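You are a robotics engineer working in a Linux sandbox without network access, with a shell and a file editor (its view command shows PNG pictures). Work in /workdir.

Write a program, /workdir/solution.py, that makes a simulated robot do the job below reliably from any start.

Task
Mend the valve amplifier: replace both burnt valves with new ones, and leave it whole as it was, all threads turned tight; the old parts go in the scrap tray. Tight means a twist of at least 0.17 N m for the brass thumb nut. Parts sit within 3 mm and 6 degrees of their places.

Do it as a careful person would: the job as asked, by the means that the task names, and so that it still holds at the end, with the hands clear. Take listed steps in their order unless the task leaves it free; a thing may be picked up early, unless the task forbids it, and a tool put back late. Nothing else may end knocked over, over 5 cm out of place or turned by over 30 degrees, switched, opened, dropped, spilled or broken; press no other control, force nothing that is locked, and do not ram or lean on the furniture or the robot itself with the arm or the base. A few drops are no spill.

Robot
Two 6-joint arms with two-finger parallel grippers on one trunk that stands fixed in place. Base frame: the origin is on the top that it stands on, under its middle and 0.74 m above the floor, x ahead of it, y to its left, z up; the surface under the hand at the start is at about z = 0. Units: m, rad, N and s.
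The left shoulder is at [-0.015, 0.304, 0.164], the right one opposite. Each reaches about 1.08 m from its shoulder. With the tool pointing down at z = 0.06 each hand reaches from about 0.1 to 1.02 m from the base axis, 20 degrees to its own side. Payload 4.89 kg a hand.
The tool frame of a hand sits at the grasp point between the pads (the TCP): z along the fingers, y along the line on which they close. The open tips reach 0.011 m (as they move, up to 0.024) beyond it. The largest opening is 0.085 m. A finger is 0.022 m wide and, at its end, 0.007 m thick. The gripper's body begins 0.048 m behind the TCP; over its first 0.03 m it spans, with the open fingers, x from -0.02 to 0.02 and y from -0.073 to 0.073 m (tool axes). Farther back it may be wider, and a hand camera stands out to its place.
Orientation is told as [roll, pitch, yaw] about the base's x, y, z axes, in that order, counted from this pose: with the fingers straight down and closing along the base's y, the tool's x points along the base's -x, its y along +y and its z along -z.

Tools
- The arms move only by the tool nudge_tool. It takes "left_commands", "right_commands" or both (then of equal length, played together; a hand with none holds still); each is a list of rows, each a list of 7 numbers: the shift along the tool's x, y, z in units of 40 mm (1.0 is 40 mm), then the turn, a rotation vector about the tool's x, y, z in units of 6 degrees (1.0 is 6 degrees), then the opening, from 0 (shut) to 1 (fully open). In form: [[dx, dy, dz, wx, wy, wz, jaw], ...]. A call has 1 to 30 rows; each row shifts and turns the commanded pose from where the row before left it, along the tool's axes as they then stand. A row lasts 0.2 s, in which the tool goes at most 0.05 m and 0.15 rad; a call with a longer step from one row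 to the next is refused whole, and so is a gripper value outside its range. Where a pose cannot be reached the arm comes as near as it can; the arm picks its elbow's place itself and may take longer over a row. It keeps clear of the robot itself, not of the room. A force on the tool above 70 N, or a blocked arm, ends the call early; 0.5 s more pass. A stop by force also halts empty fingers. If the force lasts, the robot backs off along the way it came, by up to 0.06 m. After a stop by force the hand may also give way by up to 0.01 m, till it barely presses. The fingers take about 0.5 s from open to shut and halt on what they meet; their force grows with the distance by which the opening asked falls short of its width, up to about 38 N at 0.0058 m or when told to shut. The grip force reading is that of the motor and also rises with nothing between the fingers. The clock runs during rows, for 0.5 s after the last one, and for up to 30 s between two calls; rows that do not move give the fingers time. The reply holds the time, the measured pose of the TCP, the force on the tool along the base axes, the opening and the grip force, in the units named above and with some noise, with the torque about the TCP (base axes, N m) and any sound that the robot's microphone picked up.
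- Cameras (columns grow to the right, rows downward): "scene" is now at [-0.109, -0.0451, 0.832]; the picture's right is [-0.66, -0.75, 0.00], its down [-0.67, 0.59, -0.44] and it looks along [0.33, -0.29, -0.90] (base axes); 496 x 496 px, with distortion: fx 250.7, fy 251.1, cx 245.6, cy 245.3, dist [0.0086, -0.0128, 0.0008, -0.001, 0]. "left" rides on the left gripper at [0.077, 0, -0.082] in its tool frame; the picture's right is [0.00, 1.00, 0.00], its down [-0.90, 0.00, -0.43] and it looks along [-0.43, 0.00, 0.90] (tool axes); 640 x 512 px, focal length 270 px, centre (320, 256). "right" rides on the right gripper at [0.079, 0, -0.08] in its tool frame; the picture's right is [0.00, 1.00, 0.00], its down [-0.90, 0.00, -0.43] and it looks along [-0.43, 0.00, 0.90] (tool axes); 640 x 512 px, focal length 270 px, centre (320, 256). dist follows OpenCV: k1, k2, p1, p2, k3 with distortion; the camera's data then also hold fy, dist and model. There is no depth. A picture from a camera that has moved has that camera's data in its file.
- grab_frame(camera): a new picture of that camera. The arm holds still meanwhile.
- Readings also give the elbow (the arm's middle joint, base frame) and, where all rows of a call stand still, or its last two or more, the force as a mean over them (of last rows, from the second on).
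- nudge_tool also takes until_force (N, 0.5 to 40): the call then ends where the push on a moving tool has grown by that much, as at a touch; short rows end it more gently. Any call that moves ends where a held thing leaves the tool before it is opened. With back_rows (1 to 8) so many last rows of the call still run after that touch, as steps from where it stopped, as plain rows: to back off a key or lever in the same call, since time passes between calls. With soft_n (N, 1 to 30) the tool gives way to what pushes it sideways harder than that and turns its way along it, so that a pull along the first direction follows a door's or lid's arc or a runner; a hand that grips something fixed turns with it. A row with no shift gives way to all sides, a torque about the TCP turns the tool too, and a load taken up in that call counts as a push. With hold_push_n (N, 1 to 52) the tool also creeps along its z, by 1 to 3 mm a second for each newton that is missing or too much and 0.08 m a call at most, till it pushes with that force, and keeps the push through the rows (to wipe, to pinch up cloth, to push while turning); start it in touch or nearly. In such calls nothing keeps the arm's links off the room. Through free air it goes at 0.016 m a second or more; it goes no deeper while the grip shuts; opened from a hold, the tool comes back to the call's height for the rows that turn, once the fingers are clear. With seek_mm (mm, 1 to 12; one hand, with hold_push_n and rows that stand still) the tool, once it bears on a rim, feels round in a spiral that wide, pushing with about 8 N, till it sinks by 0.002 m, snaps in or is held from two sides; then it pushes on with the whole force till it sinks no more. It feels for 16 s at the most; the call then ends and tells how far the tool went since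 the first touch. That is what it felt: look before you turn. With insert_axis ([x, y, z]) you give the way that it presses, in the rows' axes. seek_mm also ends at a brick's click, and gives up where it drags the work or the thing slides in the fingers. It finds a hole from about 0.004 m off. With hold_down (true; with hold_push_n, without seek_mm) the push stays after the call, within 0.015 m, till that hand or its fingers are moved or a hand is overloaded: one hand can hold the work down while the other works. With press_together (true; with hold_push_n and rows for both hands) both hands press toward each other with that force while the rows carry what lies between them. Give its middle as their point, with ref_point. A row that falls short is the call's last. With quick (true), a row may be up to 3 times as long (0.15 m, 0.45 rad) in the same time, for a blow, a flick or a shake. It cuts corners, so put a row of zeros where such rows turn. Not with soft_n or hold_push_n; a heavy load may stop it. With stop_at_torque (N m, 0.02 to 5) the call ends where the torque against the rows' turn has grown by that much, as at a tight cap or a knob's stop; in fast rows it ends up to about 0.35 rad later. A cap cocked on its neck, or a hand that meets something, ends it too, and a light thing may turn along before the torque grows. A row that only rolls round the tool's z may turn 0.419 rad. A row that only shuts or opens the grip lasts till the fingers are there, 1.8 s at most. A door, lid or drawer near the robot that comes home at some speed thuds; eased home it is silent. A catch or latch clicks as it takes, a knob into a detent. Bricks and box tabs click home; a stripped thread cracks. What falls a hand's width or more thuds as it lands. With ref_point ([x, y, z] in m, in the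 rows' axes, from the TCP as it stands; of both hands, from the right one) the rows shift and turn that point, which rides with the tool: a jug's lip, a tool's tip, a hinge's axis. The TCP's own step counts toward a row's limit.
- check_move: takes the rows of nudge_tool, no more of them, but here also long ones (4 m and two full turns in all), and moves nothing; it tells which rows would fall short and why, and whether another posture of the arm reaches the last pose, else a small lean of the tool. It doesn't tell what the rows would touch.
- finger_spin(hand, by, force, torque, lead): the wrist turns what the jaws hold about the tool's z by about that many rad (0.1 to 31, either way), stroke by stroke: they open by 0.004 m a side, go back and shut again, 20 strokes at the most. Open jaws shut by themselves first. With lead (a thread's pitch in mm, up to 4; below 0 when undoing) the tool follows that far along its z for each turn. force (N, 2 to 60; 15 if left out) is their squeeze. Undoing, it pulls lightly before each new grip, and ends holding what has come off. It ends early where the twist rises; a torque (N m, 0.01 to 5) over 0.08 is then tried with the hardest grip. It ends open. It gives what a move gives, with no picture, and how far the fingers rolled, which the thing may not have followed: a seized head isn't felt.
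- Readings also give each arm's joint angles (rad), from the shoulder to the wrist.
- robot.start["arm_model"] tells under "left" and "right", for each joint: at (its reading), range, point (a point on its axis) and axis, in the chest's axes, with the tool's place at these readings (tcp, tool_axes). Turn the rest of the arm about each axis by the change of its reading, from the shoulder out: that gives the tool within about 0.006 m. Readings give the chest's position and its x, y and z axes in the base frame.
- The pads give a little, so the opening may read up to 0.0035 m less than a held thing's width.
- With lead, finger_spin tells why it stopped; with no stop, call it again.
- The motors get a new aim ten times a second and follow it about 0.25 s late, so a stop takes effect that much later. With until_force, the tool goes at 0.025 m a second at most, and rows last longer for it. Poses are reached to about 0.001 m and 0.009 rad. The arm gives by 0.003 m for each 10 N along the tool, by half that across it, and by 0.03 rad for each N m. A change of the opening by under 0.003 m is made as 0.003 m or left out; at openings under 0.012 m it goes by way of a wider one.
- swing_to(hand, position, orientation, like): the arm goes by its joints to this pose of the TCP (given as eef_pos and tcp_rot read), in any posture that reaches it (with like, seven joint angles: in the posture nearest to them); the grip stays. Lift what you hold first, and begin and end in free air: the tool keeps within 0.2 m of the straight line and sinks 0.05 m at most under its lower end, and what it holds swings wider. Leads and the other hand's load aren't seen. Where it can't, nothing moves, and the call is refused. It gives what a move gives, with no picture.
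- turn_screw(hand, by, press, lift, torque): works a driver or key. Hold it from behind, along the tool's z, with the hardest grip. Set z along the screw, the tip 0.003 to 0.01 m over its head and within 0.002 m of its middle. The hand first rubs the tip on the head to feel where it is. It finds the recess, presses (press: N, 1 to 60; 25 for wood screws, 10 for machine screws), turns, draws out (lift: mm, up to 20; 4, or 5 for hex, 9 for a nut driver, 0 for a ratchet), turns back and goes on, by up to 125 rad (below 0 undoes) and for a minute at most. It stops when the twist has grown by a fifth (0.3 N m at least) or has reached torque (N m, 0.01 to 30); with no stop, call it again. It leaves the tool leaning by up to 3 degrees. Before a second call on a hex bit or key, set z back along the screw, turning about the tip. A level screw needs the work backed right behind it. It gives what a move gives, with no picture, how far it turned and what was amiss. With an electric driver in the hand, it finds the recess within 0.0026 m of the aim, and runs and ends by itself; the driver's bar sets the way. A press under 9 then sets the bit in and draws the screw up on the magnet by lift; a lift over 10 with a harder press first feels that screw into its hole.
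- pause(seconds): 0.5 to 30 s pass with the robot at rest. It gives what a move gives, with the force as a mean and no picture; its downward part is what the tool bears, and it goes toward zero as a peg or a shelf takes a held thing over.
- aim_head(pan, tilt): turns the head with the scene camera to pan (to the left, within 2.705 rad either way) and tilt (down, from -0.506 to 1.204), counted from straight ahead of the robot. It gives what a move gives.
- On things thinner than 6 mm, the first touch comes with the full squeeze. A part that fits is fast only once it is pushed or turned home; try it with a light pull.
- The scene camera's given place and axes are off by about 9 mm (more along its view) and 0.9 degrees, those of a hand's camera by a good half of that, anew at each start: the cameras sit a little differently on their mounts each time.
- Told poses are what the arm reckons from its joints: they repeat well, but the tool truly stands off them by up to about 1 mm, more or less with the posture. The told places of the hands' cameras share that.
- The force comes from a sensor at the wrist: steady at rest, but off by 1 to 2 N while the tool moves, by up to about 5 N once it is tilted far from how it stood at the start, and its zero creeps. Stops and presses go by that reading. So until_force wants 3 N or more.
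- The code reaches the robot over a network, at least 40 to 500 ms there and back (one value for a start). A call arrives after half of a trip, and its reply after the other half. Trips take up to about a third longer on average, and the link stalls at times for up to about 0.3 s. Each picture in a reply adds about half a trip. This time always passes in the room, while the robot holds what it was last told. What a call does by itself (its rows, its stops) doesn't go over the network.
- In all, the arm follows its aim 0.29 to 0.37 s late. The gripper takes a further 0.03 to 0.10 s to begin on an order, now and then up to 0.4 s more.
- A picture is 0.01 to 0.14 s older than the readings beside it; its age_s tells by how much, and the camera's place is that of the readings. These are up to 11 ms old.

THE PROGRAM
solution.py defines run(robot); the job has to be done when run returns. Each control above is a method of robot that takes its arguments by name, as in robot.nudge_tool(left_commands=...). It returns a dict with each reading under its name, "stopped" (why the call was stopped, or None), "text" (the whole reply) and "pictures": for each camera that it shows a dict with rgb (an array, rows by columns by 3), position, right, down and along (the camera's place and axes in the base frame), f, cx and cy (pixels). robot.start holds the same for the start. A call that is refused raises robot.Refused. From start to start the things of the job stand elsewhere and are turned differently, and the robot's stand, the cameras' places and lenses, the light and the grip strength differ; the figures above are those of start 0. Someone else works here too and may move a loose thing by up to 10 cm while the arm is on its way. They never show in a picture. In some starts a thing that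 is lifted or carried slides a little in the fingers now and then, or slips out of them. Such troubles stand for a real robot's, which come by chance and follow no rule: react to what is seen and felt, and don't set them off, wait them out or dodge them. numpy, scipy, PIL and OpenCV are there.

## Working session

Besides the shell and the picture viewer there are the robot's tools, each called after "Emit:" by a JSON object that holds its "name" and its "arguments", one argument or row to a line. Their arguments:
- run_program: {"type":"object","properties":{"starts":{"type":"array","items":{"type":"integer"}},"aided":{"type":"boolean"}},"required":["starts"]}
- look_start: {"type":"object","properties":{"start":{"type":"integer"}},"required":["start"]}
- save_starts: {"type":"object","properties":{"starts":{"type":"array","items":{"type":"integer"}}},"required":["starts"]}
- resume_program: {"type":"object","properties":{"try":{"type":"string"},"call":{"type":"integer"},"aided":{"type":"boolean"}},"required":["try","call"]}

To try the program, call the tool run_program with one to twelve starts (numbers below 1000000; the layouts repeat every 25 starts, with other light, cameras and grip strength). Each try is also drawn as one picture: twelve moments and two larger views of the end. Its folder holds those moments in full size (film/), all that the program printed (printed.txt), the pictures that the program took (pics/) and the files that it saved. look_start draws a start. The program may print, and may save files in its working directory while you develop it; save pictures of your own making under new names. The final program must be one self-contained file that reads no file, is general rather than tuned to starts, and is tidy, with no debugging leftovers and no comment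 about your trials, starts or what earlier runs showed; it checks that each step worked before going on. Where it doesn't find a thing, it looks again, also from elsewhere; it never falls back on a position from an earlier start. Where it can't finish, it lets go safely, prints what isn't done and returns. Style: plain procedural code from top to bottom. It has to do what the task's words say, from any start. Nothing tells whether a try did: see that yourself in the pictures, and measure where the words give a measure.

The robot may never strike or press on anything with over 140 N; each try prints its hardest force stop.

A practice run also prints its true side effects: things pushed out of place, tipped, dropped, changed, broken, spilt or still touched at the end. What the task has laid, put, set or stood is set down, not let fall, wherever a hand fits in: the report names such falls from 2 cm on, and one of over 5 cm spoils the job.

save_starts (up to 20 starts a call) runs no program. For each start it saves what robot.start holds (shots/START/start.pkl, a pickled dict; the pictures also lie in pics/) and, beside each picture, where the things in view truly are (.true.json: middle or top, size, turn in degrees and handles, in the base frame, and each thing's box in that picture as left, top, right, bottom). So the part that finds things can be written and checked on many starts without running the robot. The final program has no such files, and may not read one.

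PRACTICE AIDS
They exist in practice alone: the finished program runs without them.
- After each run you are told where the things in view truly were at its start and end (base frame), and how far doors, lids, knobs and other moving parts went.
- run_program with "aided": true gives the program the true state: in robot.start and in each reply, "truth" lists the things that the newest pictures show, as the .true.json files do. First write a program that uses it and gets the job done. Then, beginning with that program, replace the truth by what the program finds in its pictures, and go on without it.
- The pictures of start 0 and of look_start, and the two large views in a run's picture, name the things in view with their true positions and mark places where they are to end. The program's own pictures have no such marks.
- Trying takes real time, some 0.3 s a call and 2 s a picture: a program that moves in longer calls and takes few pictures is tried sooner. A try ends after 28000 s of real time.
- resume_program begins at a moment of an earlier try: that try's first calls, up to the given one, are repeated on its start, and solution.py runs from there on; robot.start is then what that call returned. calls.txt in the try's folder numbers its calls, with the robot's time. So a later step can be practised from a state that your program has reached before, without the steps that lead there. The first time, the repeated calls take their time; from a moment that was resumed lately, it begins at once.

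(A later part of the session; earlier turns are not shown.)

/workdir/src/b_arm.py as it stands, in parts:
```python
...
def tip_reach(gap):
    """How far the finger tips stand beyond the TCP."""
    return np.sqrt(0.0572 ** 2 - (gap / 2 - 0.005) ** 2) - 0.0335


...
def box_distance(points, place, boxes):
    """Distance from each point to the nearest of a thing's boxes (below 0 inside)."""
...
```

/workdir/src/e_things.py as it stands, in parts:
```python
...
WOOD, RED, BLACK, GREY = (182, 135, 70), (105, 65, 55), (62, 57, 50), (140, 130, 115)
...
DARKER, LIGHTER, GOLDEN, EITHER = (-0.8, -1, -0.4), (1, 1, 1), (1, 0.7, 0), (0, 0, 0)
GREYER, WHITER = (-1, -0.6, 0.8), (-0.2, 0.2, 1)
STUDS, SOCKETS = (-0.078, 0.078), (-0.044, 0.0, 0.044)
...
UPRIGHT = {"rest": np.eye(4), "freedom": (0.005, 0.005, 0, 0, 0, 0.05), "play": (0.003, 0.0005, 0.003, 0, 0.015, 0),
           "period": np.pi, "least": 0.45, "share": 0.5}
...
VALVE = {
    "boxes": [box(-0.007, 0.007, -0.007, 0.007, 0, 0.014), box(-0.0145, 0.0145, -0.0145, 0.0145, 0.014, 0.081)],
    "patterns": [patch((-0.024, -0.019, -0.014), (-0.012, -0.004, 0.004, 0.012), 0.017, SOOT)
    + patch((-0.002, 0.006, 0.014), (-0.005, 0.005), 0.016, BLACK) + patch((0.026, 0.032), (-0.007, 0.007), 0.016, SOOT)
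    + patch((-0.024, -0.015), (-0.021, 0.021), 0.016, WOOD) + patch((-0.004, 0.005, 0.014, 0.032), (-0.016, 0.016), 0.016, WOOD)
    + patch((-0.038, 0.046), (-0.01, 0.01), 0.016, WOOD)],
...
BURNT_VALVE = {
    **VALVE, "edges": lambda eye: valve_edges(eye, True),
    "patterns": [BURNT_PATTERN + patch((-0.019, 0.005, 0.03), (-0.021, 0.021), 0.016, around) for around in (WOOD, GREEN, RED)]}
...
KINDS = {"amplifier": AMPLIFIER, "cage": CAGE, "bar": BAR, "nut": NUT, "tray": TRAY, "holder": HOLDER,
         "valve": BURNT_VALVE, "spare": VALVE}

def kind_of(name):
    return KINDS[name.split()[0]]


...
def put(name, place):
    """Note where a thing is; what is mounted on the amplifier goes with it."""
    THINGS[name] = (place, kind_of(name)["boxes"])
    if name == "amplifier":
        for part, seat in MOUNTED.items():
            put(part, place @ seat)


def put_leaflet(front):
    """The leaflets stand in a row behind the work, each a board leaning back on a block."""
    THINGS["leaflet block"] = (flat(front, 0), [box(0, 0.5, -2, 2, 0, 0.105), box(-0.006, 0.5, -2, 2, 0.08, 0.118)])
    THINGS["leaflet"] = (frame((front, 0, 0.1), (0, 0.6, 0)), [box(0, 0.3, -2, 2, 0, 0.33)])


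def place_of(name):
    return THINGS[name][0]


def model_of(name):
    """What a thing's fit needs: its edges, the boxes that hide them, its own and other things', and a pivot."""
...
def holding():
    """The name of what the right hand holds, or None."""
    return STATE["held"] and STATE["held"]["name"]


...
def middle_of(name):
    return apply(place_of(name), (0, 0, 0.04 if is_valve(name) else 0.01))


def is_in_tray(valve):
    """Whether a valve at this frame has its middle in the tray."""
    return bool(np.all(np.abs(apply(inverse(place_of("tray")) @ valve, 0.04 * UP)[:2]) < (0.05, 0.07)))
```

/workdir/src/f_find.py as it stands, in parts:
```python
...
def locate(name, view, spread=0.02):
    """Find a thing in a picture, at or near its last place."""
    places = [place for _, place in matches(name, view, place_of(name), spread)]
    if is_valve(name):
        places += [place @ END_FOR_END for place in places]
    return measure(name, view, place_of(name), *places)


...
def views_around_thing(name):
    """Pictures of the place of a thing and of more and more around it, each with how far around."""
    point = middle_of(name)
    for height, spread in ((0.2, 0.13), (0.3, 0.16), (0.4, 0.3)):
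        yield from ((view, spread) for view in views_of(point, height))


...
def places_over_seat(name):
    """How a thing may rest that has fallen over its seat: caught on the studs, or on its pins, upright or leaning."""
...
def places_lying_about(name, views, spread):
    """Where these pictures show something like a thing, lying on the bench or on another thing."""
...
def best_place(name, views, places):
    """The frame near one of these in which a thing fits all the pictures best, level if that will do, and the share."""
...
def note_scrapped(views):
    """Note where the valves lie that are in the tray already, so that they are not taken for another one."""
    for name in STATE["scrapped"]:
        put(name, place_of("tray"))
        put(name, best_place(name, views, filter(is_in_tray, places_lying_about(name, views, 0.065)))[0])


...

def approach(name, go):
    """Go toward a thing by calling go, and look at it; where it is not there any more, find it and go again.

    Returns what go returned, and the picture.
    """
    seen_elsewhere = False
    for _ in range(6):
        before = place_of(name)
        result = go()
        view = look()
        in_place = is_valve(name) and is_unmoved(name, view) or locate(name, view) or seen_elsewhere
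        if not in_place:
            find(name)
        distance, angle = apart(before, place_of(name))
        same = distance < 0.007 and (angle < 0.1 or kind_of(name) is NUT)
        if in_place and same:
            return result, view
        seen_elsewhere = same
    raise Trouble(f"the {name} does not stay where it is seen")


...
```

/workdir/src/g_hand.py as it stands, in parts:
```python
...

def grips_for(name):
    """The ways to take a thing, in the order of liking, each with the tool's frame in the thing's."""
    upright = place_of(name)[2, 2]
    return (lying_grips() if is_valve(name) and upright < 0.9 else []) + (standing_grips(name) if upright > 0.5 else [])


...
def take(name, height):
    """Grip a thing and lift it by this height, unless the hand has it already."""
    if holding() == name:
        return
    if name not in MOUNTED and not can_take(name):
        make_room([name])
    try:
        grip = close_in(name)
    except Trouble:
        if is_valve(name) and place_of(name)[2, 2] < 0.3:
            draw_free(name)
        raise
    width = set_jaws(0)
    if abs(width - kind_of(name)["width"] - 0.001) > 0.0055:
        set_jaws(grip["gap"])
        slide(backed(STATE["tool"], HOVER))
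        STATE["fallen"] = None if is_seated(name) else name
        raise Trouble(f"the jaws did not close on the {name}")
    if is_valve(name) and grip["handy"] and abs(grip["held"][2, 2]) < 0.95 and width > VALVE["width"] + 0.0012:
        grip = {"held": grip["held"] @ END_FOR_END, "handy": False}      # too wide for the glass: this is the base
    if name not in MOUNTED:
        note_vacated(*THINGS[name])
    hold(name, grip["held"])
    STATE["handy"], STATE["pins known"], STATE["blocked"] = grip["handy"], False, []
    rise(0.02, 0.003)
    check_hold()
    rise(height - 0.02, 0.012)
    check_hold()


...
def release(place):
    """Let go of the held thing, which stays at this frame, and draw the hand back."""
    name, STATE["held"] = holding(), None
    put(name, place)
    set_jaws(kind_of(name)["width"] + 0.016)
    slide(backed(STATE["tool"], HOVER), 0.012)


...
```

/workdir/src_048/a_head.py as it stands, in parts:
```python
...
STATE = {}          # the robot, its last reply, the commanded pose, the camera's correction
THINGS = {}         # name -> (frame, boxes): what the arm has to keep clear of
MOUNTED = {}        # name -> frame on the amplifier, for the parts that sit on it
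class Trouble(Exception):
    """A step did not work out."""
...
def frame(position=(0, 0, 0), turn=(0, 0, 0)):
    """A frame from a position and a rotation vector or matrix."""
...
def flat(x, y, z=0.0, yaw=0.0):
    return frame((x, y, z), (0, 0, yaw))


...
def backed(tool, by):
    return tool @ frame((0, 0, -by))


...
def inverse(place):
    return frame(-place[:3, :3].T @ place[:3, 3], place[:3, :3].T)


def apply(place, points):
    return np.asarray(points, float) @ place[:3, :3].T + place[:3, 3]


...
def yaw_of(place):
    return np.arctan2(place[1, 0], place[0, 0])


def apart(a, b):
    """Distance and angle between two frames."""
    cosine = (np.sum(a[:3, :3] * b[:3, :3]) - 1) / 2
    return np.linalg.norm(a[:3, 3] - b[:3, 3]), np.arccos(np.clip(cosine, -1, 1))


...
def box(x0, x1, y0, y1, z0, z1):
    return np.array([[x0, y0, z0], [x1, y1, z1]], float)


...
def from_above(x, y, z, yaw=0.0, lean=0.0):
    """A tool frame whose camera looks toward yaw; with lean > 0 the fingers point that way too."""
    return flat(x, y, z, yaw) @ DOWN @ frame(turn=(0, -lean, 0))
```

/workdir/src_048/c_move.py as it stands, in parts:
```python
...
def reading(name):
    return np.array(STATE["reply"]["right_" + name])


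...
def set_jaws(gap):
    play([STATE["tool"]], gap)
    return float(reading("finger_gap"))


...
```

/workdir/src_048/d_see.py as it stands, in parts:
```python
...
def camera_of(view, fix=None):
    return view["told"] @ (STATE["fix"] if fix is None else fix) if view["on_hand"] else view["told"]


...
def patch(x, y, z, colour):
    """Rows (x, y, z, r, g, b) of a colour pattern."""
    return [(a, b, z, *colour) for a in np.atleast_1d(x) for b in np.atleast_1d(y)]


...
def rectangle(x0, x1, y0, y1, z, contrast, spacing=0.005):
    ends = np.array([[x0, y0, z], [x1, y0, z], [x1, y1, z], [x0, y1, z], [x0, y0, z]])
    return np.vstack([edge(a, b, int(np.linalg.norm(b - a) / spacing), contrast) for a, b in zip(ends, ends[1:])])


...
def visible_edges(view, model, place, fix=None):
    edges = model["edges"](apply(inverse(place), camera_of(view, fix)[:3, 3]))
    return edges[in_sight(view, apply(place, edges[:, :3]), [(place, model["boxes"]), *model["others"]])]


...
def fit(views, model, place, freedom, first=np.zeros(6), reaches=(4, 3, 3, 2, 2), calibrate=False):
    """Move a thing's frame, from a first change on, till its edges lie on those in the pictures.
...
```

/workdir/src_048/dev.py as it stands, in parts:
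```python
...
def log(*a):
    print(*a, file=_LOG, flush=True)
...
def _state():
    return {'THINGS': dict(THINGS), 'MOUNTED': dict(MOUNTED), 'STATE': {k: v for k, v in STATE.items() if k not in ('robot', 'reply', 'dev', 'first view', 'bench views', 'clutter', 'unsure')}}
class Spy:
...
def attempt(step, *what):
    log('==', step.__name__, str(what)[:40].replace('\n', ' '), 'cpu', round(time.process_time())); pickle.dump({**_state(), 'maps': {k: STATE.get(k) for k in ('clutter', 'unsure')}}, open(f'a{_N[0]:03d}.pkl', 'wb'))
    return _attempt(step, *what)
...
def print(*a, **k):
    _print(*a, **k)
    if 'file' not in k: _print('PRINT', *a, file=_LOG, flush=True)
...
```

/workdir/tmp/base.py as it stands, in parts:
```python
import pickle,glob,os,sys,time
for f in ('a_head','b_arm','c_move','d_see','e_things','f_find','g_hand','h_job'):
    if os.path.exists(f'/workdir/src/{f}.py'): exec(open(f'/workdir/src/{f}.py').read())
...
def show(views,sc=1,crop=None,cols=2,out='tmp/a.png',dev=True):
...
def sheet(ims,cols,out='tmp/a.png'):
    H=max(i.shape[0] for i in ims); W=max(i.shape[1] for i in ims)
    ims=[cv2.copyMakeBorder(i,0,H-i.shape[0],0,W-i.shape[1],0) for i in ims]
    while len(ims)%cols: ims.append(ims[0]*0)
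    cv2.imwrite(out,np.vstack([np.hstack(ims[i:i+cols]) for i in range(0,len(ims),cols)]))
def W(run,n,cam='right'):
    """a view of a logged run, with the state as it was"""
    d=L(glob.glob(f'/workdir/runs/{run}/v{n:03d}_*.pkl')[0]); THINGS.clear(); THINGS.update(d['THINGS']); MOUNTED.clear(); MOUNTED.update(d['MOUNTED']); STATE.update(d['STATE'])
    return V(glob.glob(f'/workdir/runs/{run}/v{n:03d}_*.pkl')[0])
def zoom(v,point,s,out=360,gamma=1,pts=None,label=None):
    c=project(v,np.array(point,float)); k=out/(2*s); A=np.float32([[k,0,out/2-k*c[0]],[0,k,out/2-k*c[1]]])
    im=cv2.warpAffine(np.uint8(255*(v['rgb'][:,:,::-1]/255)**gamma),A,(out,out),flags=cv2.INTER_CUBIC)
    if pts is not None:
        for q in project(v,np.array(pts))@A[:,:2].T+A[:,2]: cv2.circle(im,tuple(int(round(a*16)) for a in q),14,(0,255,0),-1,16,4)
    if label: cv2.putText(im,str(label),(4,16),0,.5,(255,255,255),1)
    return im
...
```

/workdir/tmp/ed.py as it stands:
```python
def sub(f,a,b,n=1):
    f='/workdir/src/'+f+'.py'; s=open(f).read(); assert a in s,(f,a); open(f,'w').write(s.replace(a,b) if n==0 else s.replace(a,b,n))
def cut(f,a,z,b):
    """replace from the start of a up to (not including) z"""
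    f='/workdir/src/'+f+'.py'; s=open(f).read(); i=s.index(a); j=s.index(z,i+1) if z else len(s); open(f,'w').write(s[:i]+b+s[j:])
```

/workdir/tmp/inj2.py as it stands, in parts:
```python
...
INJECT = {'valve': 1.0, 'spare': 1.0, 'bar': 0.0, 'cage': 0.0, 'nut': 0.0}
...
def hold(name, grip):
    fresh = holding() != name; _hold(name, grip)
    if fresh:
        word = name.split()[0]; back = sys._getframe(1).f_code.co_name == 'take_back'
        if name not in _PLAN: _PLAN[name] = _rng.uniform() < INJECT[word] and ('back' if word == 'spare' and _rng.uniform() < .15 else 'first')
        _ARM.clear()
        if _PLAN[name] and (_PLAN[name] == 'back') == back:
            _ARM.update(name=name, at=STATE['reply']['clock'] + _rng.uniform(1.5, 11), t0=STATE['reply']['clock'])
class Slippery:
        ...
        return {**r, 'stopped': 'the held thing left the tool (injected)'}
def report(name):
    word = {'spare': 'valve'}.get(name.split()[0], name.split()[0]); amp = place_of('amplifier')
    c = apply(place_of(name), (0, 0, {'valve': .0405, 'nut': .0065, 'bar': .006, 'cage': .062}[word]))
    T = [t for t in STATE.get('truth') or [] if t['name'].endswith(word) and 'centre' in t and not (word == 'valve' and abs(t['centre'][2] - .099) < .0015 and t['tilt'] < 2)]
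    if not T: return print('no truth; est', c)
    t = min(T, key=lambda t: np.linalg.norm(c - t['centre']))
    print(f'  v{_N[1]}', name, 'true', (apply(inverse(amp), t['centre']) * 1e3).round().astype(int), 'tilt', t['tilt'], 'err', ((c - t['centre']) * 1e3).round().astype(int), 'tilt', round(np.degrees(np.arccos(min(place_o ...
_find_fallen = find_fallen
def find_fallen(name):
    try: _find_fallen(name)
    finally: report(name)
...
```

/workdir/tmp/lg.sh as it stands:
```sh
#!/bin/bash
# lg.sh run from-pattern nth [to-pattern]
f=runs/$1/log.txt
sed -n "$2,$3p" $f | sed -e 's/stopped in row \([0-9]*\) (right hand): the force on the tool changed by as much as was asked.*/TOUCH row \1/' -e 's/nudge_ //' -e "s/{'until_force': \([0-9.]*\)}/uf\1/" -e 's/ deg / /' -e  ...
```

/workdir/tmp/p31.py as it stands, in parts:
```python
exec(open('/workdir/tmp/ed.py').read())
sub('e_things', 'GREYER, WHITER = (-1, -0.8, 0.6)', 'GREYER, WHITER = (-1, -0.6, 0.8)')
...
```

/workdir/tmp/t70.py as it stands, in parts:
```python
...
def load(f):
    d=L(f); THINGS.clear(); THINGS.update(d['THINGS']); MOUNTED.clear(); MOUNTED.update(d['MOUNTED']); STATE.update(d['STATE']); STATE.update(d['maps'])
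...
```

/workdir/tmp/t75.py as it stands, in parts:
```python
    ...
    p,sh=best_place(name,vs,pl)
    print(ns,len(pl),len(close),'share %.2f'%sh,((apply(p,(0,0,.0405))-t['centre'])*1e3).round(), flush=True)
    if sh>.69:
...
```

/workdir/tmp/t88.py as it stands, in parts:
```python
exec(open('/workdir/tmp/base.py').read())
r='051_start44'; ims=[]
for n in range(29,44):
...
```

View /workdir/tmp/a.png

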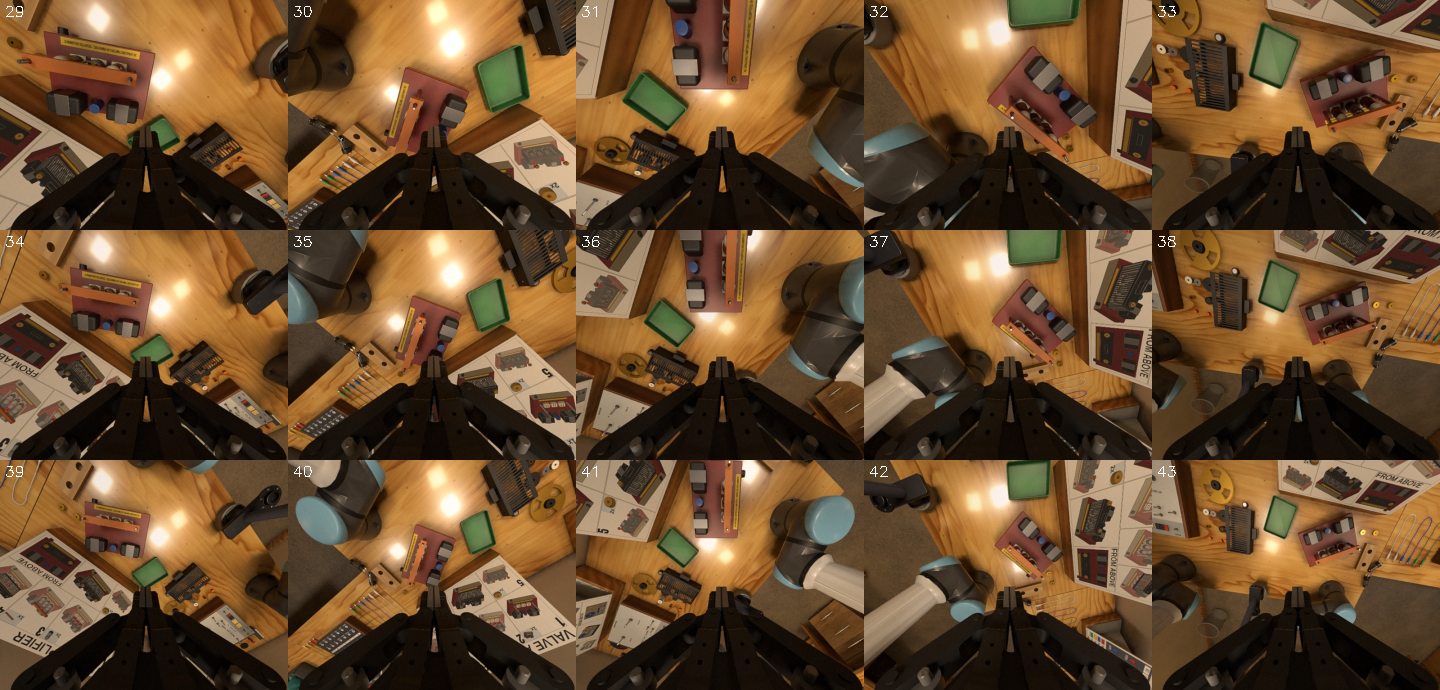

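```bash
cd /workdir && rm -rf src_051 && cp -r src src_051 && cat > tmp/p32.py <<'EOF'
exec(open('/workdir/tmp/ed.py').read())
sub('e_things', 'GREYER, WHITER = (-1, -0.6, 0.8)', 'GREYER, WHITER = (-1, -0.7, 0.8)')
sub('e_things', '[box(0, 0.3, -2, 2, 0, 0.33)]', '[box(-0.014, 0.3, -2, 2, 0, 0.34)]')
sub('e_things', '''BAR = {''', '''TIPPED_CAGE = {             # the cage lying on its side, with its handle toward y
    **UPRIGHT,
    "boxes": [box(-0.095, 0.095, -0.052, 0.052, 0, 0.054), box(-0.025, 0.025, 0.052, 0.072, 0.021, 0.033)],
    "patterns": [patch((-0.088, -0.045, 0, 0.045, 0.088), (-0.045, 0, 0.045), 0.054, BLACK) + patch((-0.015, 0.015), 0.062, 0.033, BLACK)
    + patch((-0.11, 0.11), (-0.035, 0, 0.035), 0.04, WOOD) + patch((-0.08, -0.045, 0.045, 0.08), (-0.068, 0.066), 0.04, WOOD)],
    "edges": lambda eye: np.vstack([rectangle(-0.095, 0.095, -0.052, 0.052, 0.054, EITHER, 0.008),
                                    rectangle(-0.025, 0.025, 0.051, 0.072, 0.033, EITHER, 0.003)]),
    "step": 0.014, "period": 2 * np.pi, "width": 0.05}
CAGE_WHEN_TIPPED = frame((0, -0.052, 0.027), (-np.pi / 2, 0, 0))

BAR = {''')
sub('e_things', '''"valve": BURNT_VALVE, "spare": VALVE}''', '''"valve": BURNT_VALVE, "spare": VALVE, "tipped": TIPPED_CAGE}''')
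EOF
python3 tmp/p32.py && cat > tmp/t89.py <<'EOF'
exec(open('/workdir/tmp/base.py').read())
r='051_start44'; name='tipped cage'
for ns in ((29,30,31),(32,33,34),(35,36,37),(38,39,40),(41,42,43)):
    vs=[W(r,n) for n in ns]; t0=time.time(); put(name,THINGS.pop('cage')[0])
    pl=places_lying_about(name,vs,.36); t1=time.time()
    p,sh=best_place(name,vs,pl); c=apply(p@CAGE_WHEN_TIPPED,(0,0,.062))
    p2,sh2=best_place(name,vs,[q for q in pl if apart(q,p)[0]>.03 or apart(q,p)[1]>.5])
    print(ns,len(pl),'share %.2f'%sh,c,round(np.degrees(yaw_of(p))),'second %.2f'%sh2,p2[:3,3],round(t1-t0),round(time.time()-t1),flush=True)
    if ns[0]==32: fit(vs,model_of(name),p,TIPPED_CAGE['freedom']); show(vs,1.0,cols=3)
EOF
python3 tmp/t89.py
```

```text
(29, 30, 31) 18 share 0.70 [0.3101 0.0697 0.027 ] 1 second 0.69 [0.2719 0.0757 0.022 ] 4 2
(32, 33, 34) 14 share 0.98 [0.31   0.0897 0.027 ] 180 second 0.90 [0.3102 0.0996 0.    ] 5 2
(35, 36, 37) 15 share 0.69 [0.2962 0.0958 0.027 ] -100 second 0.60 [0.3053 0.104  0.    ] 5 2
(38, 39, 40) 11 share 0.98 [0.3102 0.0897 0.027 ] 180 second 0.88 [0.3103 0.0995 0.    ] 6 1
(41, 42, 43) 15 share 0.95 [0.3106 0.0896 0.027 ] 180 second 0.91 [0.3109 0.0994 0.    ] 6 2
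```

```bash
cd /workdir && cat > tmp/p33.py <<'EOF'
exec(open('/workdir/tmp/ed.py').read())
sub('e_things', '''    "edges": lambda eye: np.vstack([rectangle(-0.095, 0.095, -0.052, 0.052, 0.054, EITHER, 0.008),
                                    rectangle(-0.025, 0.025, 0.051, 0.072, 0.033, EITHER, 0.003)]),
    "step": 0.014, "period": 2 * np.pi, "width": 0.05}
''', '''    "edges": lambda eye: np.vstack([rectangle(-0.095, 0.095, -0.052, 0.052, 0.054, EITHER, 0.008),
                                    rectangle(-0.025, 0.025, 0.048, 0.072, 0.033, DARKER, 0.003)]),
    "step": 0.014, "period": 2 * np.pi, "share": 0.62, "width": 0.05}
''')
cut('f_find', 'def find_fallen(name):', 'def approach(name, go):', '''def find_fallen_in(views, name, spread):
    """Whether these pictures show a fallen thing; its place is then noted. On the amplifier, it counts as mounted."""
    note_scrapped(views)
    place, share = best_place(name, views, places_over_seat(name) + places_lying_about(name, views, spread))
    found = share > kind_of(name)["share"] + 0.19
    if not (found and is_in_tray(place)):
        for other in STATE["scrapped"]:
            del THINGS[other]
    if found:
        put(name, place)
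        if middle_of(name)[2] > 0.05 and box_distance(middle_of(name), *THINGS["amplifier"]) < 0.07:
            MOUNTED[name] = inverse(place_of("amplifier")) @ place
    return found


def find_fallen(name):
    """Look for a thing that has slipped out, from three sides at a time. The cage may have tumbled over."""
    MOUNTED.pop(name, None)
    guises = {"cage": ("tipped cage", "cage"), "tipped cage": ("cage", "tipped cage")}.get(name, [name])
    views = []
    for view, spread in views_around_thing(name):
        locate("amplifier", view)
        locate("tray", view, 0.11)
        views.append(view)
        if len(views) == 3:
            for guise in guises:
                THINGS[guise], name = THINGS.pop(name), guise
                if find_fallen_in(views, name, spread + 0.2 * (name == "tipped cage")):
                    return
            views = []
    raise Trouble(f"the {name} has fallen and is not to be found")


''')
sub('g_hand', '''def grips_for(name):
    """The ways to take a thing, in the order of liking, each with the tool's frame in the thing's."""
''', '''def tipped_grips():
    """Grips on the ends of the tipped cage's handle, at a slant that lets the hand stand it up."""
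    tools = [backed(frame((0, 0.064, 0.02), (-lean, 0, 0)) @ from_above(0, 0, 0, turn), tip_reach(0.05))
             for lean, turn in product((0.7, 0.9, 0.5, 0.3), (np.pi / 2, -np.pi / 2))]
    return [{"tool": tool, "held": inverse(tool), "gap": 0.068, "skew": 0, "handy": False} for tool in tools]


def grips_for(name):
    """The ways to take a thing, in the order of liking, each with the tool's frame in the thing's."""
    if name == "tipped cage":
        return tipped_grips()
''')
sub('g_hand', '''    if holding() == name:
        return
''', '''    if name == "cage" and "tipped cage" in THINGS:
        take("tipped cage", 0.13)
        hold(name, STATE["held"]["grip"] @ CAGE_WHEN_TIPPED)
    if holding() == name:
        return
''')
sub('g_hand', '''    set_jaws(kind_of(name)["width"] + 0.016)
''', '''    set_jaws(reading("finger_gap") + 0.017)
''')
EOF
python3 tmp/p33.py && python3 tmp/t89.py && cat > tmp/res.py <<'EOF'


# ---------------------------------------------------------------- DEV: go on from a logged moment
def run(robot):
    import importlib
    spec = {}; exec(open('/workdir/tmp/res_spec.py').read(), globals(), spec)
    d = pickle.load(open(spec['PKL'], 'rb'))
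    robot = Spy(Slippery(robot))
    THINGS.update(d['THINGS']); MOUNTED.update(d['MOUNTED']); STATE.update(d['STATE']); STATE.update(d['maps'])
    STATE.update({'robot': robot, 'reply': robot.start, 'bench views': []}); put_leaflet(THINGS['leaflet'][0][0, 3]); INJECT.update(spec['INJ'])
    try: spec['go']()
    except Exception:
        log(traceback.format_exc()); print('EXC', traceback.format_exc().splitlines()[-1])
EOF
cat > tmp/res_spec.py <<'EOF'
PKL='/workdir/runs/051_start44/a142.pkl'
INJ={'valve':0,'spare':0,'cage':0}
def go():
    attempt(set_aside, "cage", 0.13)
    attempt(refit, "cage", 0.13, 0.0165)
EOF
python3 - <<'EOF'
s=open('/workdir/tmp/inj2.py').read()
s=s.replace("""def report(name):
""","""def report(name):
    if 'cage' in name:
        T = [t for t in STATE.get('truth') or [] if t['name'] == 'valve cage' and 'centre' in t]
        p = place_of('tipped cage') @ CAGE_WHEN_TIPPED if 'tipped cage' in THINGS else place_of('cage')
        return print(f'  v{_N[1]} cage true', T and (T[0]['centre'], T[0]['yaw'], T[0]['tilt']), 'est', apply(p, (0, 0, .062)), 'tipped cage' in THINGS)
""")
open('/workdir/tmp/inj2.py','w').write(s)
EOF
cat tmp/res_spec.py | sed 's/^/# /' > /dev/null; ./build.sh src/dev.py tmp/inj2.py tmp/res.py
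```

```text
(29, 30, 31) 18 share 0.70 [0.3101 0.0697 0.027 ] 1 second 0.66 [0.2808 0.0759 0.022 ] 4 2
(32, 33, 34) 14 share 0.92 [0.3102 0.1096 0.027 ] 0 second 0.69 [0.3101 0.0839 0.    ] 5 2
(35, 36, 37) 15 share 0.58 [0.3115 0.0651 0.031 ] 9 second 0.55 [0.2812 0.0958 0.    ] 5 2
(38, 39, 40) 11 share 0.84 [0.3103 0.1095 0.027 ] 0 second 0.68 [0.3102 0.0843 0.    ] 6 1
(41, 42, 43) 15 share 0.84 [0.3109 0.1094 0.027 ] 0 second 0.70 [0.3109 0.0844 0.    ] 6 2
2313 solution.py
```

Emit:
{"name": "resume_program", "arguments": {
  "try": "051_start44",
  "call": 142,
  "aided": true
}}

```text
start 44: the program ran to its end; ended at 1069 s after 195 calls; force stops 0; side effects: amp cage is still touched; picture: runs/052_start44/film.png
truly, at the start (base frame, m): valve amplifier middle [0.307, -0.334, 0.086], turned -57.0 degrees; valve cage middle [0.283, -0.349, 0.117], turned -57.0 degrees; valve middle [0.169, -0.587, 0.015], turned -81.0 degrees; valve middle [0.283, -0.349, 0.099], turned -57.0 degrees; valve middle [0.259, -0.595, 0.015], turned -132.0 degrees; brass thumb nut middle [0.241, -0.283, 0.165], turned -57.0 degrees; brass thumb nut middle [0.325, -0.415, 0.165], turned -57.0 degrees; burnt valve middle [0.259, -0.312, 0.099], turned -57.0 degrees; burnt valve middle [0.307, -0.386, 0.099], turned -57.0 degrees; scrap tray top [0.395, -0.071, 0.004], turned -102.0 degrees; amplifier leaflet middle [0.585, -0.275, 0.233], turned -90.0 degrees; valve holder middle [0.296, -0.53, 0.011], turned -90.0 degrees; tape machine knob middle [0.421, 0.085, 0.009], turned -90.0 degrees; scrap tray middle [0.395, -0.071, 0.016], turned -102.0 degrees
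truly, at the end (base frame, m): valve amplifier middle [0.335, -0.31, 0.086], turned -58.0 degrees; valve retainer bar middle [0.311, -0.324, 0.148], turned -58.0 degrees; valve cage middle [0.256, 0.026, 0.034], turned 28.0 degrees; valve middle [0.169, -0.587, 0.015], turned -81.0 degrees; valve middle [0.311, -0.324, 0.099], turned -58.0 degrees; valve middle [0.259, -0.595, 0.015], turned -132.0 degrees; burnt valve middle [0.288, -0.287, 0.099], turned -58.0 degrees; burnt valve middle [0.334, -0.362, 0.099], turned -58.0 degrees; scrap tray top [0.397, -0.07, 0.004], turned -103.0 degrees; scrap tray middle [0.397, -0.07, 0.016], turned -103.0 degrees; tape machine knob middle [0.298, 0.122, 0.009], turned -90.0 degrees; reel platter middle [0.361, 0.115, 0.006], turned -90.0 degrees; roller cap middle [0.246, 0.13, 0.006], turned -90.0 degrees; tape machine knob middle [0.421, 0.085, 0.009], turned -90.0 degrees; pinch roller middle [0.301, 0.185, 0.009], turned -90.0 degrees; roller cap middle [0.246, 0.19, 0.006], turned -90.0 degrees
11 go/set_aside/set_down/carry/travel heard thud
set_aside: a move through the air fell short (stopped in row 12 (right hand): the held thing left the tool; the commanded pose is now the measured one)
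  v16 cage true ([0.256, 0.023, 0.034], 29.0, 101) est [ 0.2771 -0.2264  0.117 ] False
set_aside: the cage has fallen and is not to be found
  v28 cage true ([0.256, 0.023, 0.034], 29.0, 101) est [0.2543 0.0179 0.0406] True
EXC KeyError: 'tipped'
```

```bash
cd /workdir && sed -i 's/_rng.uniform() < INJECT\[word\]/_rng.uniform() < INJECT.get(word, 0)/' tmp/inj2.py && cat > tmp/t90.py <<'EOF'
exec(open('/workdir/tmp/base.py').read())
ims=[]; name='tipped cage'
for r,ns,p in (('051_start44',(33,34,36,38),flat(.310,.0996,0,np.pi)),('052_start44',(5,10,26,27,28,29,30,31),None)):
  for n in ns:
    try: v=W(r,n)
    except IndexError: continue
    if p is None or r[2]=='2': p=W(r,29) and place_of(name); v=W(r,n)
    THINGS.pop('cage',None); put(name,p); e=visible_edges(v,model_of(name),p)
    ims.append(zoom(v,apply(p,(0,0,.04)),.14*270/np.linalg.norm(camera_of(v)[:3,3]-p[:3,3])*1.2,380,gamma=.6,pts=apply(p,e[:,:3]),label=n))
sheet(ims,4)
EOF
python3 tmp/t90.py; tail -22 runs/052_start44/log.txt | cut -c1-200
```

```text
    try: spec['go']()
         ~~~~~~~~~~^^
  File "<string>", line 4, in go
  File "solution.py", line 2238, in attempt
    return _attempt(step, *what)
  File "solution.py", line 2094, in attempt
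    return step(*what)
  File "solution.py", line 1602, in set_aside
    take(name, height)
    ~~~~^^^^^^^^^^^^^^
  File "solution.py", line 1491, in take
    take("tipped cage", 0.13)
    ~~~~^^^^^^^^^^^^^^^^^^^^^
  File "solution.py", line 1513, in take
    hold(name, grip["held"])
    ~~~~^^^^^^^^^^^^^^^^^^^^
  File "solution.py", line 2262, in hold
    if name not in _PLAN: _PLAN[name] = _rng.uniform() < INJECT[word] and ('back' if word == 'spare' and _rng.uniform() < .15 else 'first')
                                                         ~~~~~~^^^^^^
KeyError: 'tipped'

PRINT EXC KeyError: 'tipped'
```

View /workdir/tmp/a.png

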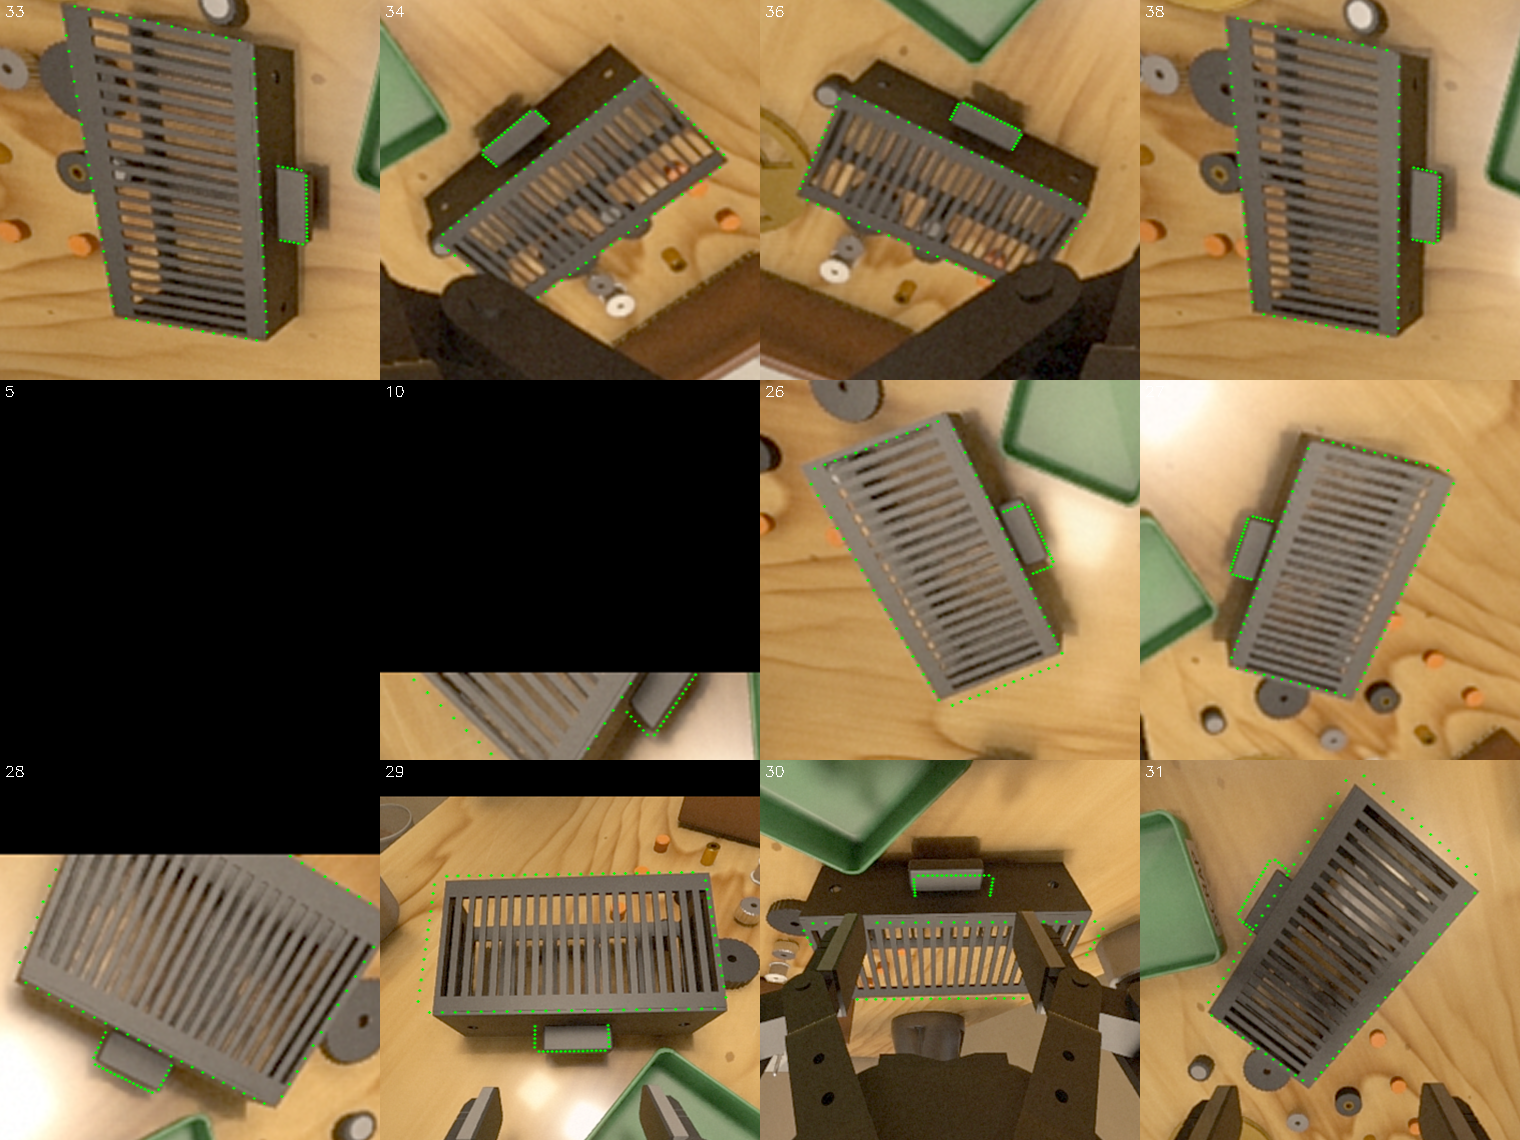

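```bash
cd /workdir && sed -i 's/rectangle(-0.025, 0.025, 0.048, 0.072, 0.033, DARKER, 0.003)/rectangle(-0.025, 0.025, 0.048, 0.072, 0.033, EITHER, 0.003)/' src/e_things.py && python3 tmp/t89.py && ./build.sh src/dev.py tmp/inj2.py tmp/res.py
```

```text
(29, 30, 31) 18 share 0.70 [0.3101 0.0697 0.027 ] 1 second 0.69 [0.2719 0.0757 0.022 ] 4 2
(32, 33, 34) 14 share 0.98 [0.31   0.0897 0.027 ] 180 second 0.90 [0.3102 0.0996 0.    ] 4 1
(35, 36, 37) 15 share 0.69 [0.2962 0.0958 0.027 ] -100 second 0.60 [0.3053 0.104  0.    ] 4 1
(38, 39, 40) 11 share 0.98 [0.3102 0.0897 0.027 ] 180 second 0.88 [0.3103 0.0995 0.    ] 5 1
(41, 42, 43) 15 share 0.95 [0.3106 0.0896 0.027 ] 180 second 0.91 [0.3109 0.0994 0.    ] 5 2
2313 solution.py
```

Emit:
{"name": "resume_program", "arguments": {
  "try": "051_start44",
  "call": 142,
  "aided": true
}}

```text
start 44: the program ran to its end; ended at 688 s after 40 calls; force stops 0; side effects: none; picture: runs/053_start44/film.png
truly, at the start (base frame, m): valve amplifier middle [0.307, -0.334, 0.086], turned -57.0 degrees; valve cage middle [0.283, -0.349, 0.117], turned -57.0 degrees; valve middle [0.169, -0.587, 0.015], turned -81.0 degrees; valve middle [0.283, -0.349, 0.099], turned -57.0 degrees; valve middle [0.259, -0.595, 0.015], turned -132.0 degrees; brass thumb nut middle [0.241, -0.283, 0.165], turned -57.0 degrees; brass thumb nut middle [0.325, -0.415, 0.165], turned -57.0 degrees; burnt valve middle [0.259, -0.312, 0.099], turned -57.0 degrees; burnt valve middle [0.307, -0.386, 0.099], turned -57.0 degrees; scrap tray top [0.395, -0.071, 0.004], turned -102.0 degrees; amplifier leaflet middle [0.585, -0.275, 0.233], turned -90.0 degrees; valve holder middle [0.296, -0.53, 0.011], turned -90.0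 degrees; tape machine knob middle [0.421, 0.085, 0.009], turned -90.0 degrees; scrap tray middle [0.395, -0.071, 0.016], turned -102.0 degrees
truly, at the end (base frame, m): valve amplifier middle [0.335, -0.31, 0.086], turned -58.0 degrees; valve retainer bar middle [0.311, -0.324, 0.148], turned -58.0 degrees; valve cage middle [0.312, -0.323, 0.117], turned -58.0 degrees; valve middle [0.169, -0.587, 0.015], turned -81.0 degrees; valve middle [0.259, -0.595, 0.015], turned -132.0 degrees; brass thumb nut middle [0.41, -0.463, 0.007], turned 47.0 degrees; brass thumb nut middle [0.419, -0.524, 0.007], turned -62.0 degrees; scrap tray top [0.395, -0.071, 0.004], turned -102.0 degrees; amplifier leaflet middle [0.585, -0.275, 0.233], turned -90.0 degrees; valve holder middle [0.296, -0.53, 0.011], turned -90.0 degrees; scrap tray middle [0.395, -0.071, 0.016], turned -102.0 degrees; white mini plug middle [0.321, -0.645, 0.006], turned 90.0 degrees; white mini plug middle [0.321, -0.685, 0.006], turned 90.0 degrees; white synth lead middle [0.439, -0.665, 0.002]
```

```bash
cd /workdir && for r in 052 053; do tmp/lg.sh ${r}_start44 1 22 200 | grep -v "^ fit\|^ matches"; echo; done
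```

```text
== set_aside ('cage', 0.13) cpu 1
2 go/set_aside/take/close_in/approach/hover_at/travel 10 t=620.7 r p=[0.3114, -0.3253, 0.2515] rpy=[0.002, 0.004, -1.016] F=[-0.1, -0.4, -0.2] gap=0.0277 
4 go/set_aside/take/close_in/approach/look PICTURE v001
5 go/set_aside/take/close_in/reach_in/slide 1 t=623.6 r p=[0.3122, -0.3245, 0.2459] rpy=[0.002, -0.002, -1.014] F=[-0.2, -0.3, 0.0] gap=0.0277 
6 go/set_aside/take/close_in/reach_in/slide 13 uf6 t=626.9 r p=[0.3126, -0.3244, 0.1864] rpy=[0.004, -0.002, -1.014] F=[-0.5, -0.3, 0.1] gap=0.0277 
7 go/set_aside/take/set_jaws 1 t=628.1 r p=[0.3126, -0.3244, 0.1864] rpy=[0.002, -0.002, -1.014] F=[0.0, -0.4, -0.1] gap=0.0119 
8 go/set_aside/take/rise/slide 7 t=630.2 r p=[0.3124, -0.3243, 0.207] rpy=[0.004, -0.002, -1.014] F=[-0.1, -0.3, -2.6] gap=0.0119 
9 go/set_aside/take/rise/slide 10 t=633.0 r p=[0.312, -0.3241, 0.3167] rpy=[0.004, -0.002, -1.014] F=[-0.6, -0.1, -2.4] gap=0.0119 
11 go/set_aside/set_down/carry/travel 30 t=636.6 r p=[0.2771, -0.2264, 0.3211] rpy=[-0.005, 0.005, 0.276] F=[-0.2, -0.3, 0.1] gap=0.0 stopped in row 12 (right hand): the held thing left the tool; the 
PRINT 11 go/set_aside/set_down/carry/travel heard thud
PRINT set_aside: a move through the air fell short (stopped in row 12 (right hand): the held thing left the tool; the commanded pose is now the measured one)
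== RECOVER
13 go/recover/recover/find_fallen/find_fallen/views_around_thing/views_of/travel 4 t=638.3 r p=[0.2918, -0.2132, 0.265] rpy=[0.001, 0.007, 0.728] F=[-0.5, -0.3, 0.3] gap=0.0 
15 go/recover/recover/find_fallen/find_fallen/views_around_thing/views_of/look PICTURE v002

== set_aside ('cage', 0.13) cpu 0
2 go/set_aside/take/close_in/approach/hover_at/travel 10 t=620.7 r p=[0.3114, -0.3253, 0.2515] rpy=[0.002, 0.004, -1.016] F=[-0.1, -0.4, -0.2] gap=0.0277 
4 go/set_aside/take/close_in/approach/look PICTURE v001
5 go/set_aside/take/close_in/reach_in/slide 1 t=623.5 r p=[0.3124, -0.3245, 0.2466] rpy=[0.0, 0.005, -1.014] F=[-0.3, -0.5, 0.0] gap=0.0277 
6 go/set_aside/take/close_in/reach_in/slide 13 uf6 t=626.9 r p=[0.3127, -0.3243, 0.1846] rpy=[-0.006, -0.005, -1.014] F=[-0.7, -0.2, 0.2] gap=0.0277 
7 go/set_aside/take/set_jaws 1 t=628.0 r p=[0.3128, -0.3242, 0.1848] rpy=[-0.004, -0.005, -1.014] F=[0.2, -0.3, 0.5] gap=0.0119 
8 go/set_aside/take/rise/slide 7 t=630.2 r p=[0.3123, -0.3242, 0.2056] rpy=[-0.004, -0.005, -1.014] F=[-0.5, -0.4, -2.5] gap=0.0119 
9 go/set_aside/take/rise/slide 10 t=632.9 r p=[0.312, -0.3241, 0.3154] rpy=[-0.006, -0.005, -1.014] F=[-0.3, -0.4, -2.6] gap=0.0119 
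11 go/set_aside/set_down/carry/travel 14 t=637.2 r p=[0.1596, -0.114, 0.1695] rpy=[0.003, 0.0, -1.046] F=[-0.2, -0.2, -1.8] gap=0.0119 
13 go/set_aside/set_down/look PICTURE v002
14 go/set_aside/set_down/lower/rise/slide 7 uf6 t=640.8 r p=[0.16, -0.1139, 0.1365] rpy=[0.003, 0.0, -1.046] F=[-0.2, -0.3, -1.9] gap=0.0119 
15 go/set_aside/set_down/lower/rise/slide 18 uf4 t=643.5 r p=[0.16, -0.114, 0.13] rpy=[0.003, 0.0, -1.046] F=[-0.2, -0.2, -2.0] gap=0.0119 TOUCH row 10
16 go/set_aside/set_down/release/set_jaws 1 t=644.7 r p=[0.1601, -0.114, 0.1301] rpy=[0.003, 0.0, -1.046] F=[-0.1, -0.3, 0.3] gap=0.029 
17 go/set_aside/set_down/release/slide 6 t=646.6 r p=[0.1598, -0.1143, 0.1946] rpy=[0.003, 0.0, -1.046] F=[-0.5, 0.0, -0.2] gap=0.029 
== refit ('cage', 0.13, 0.0165) cpu 2
```

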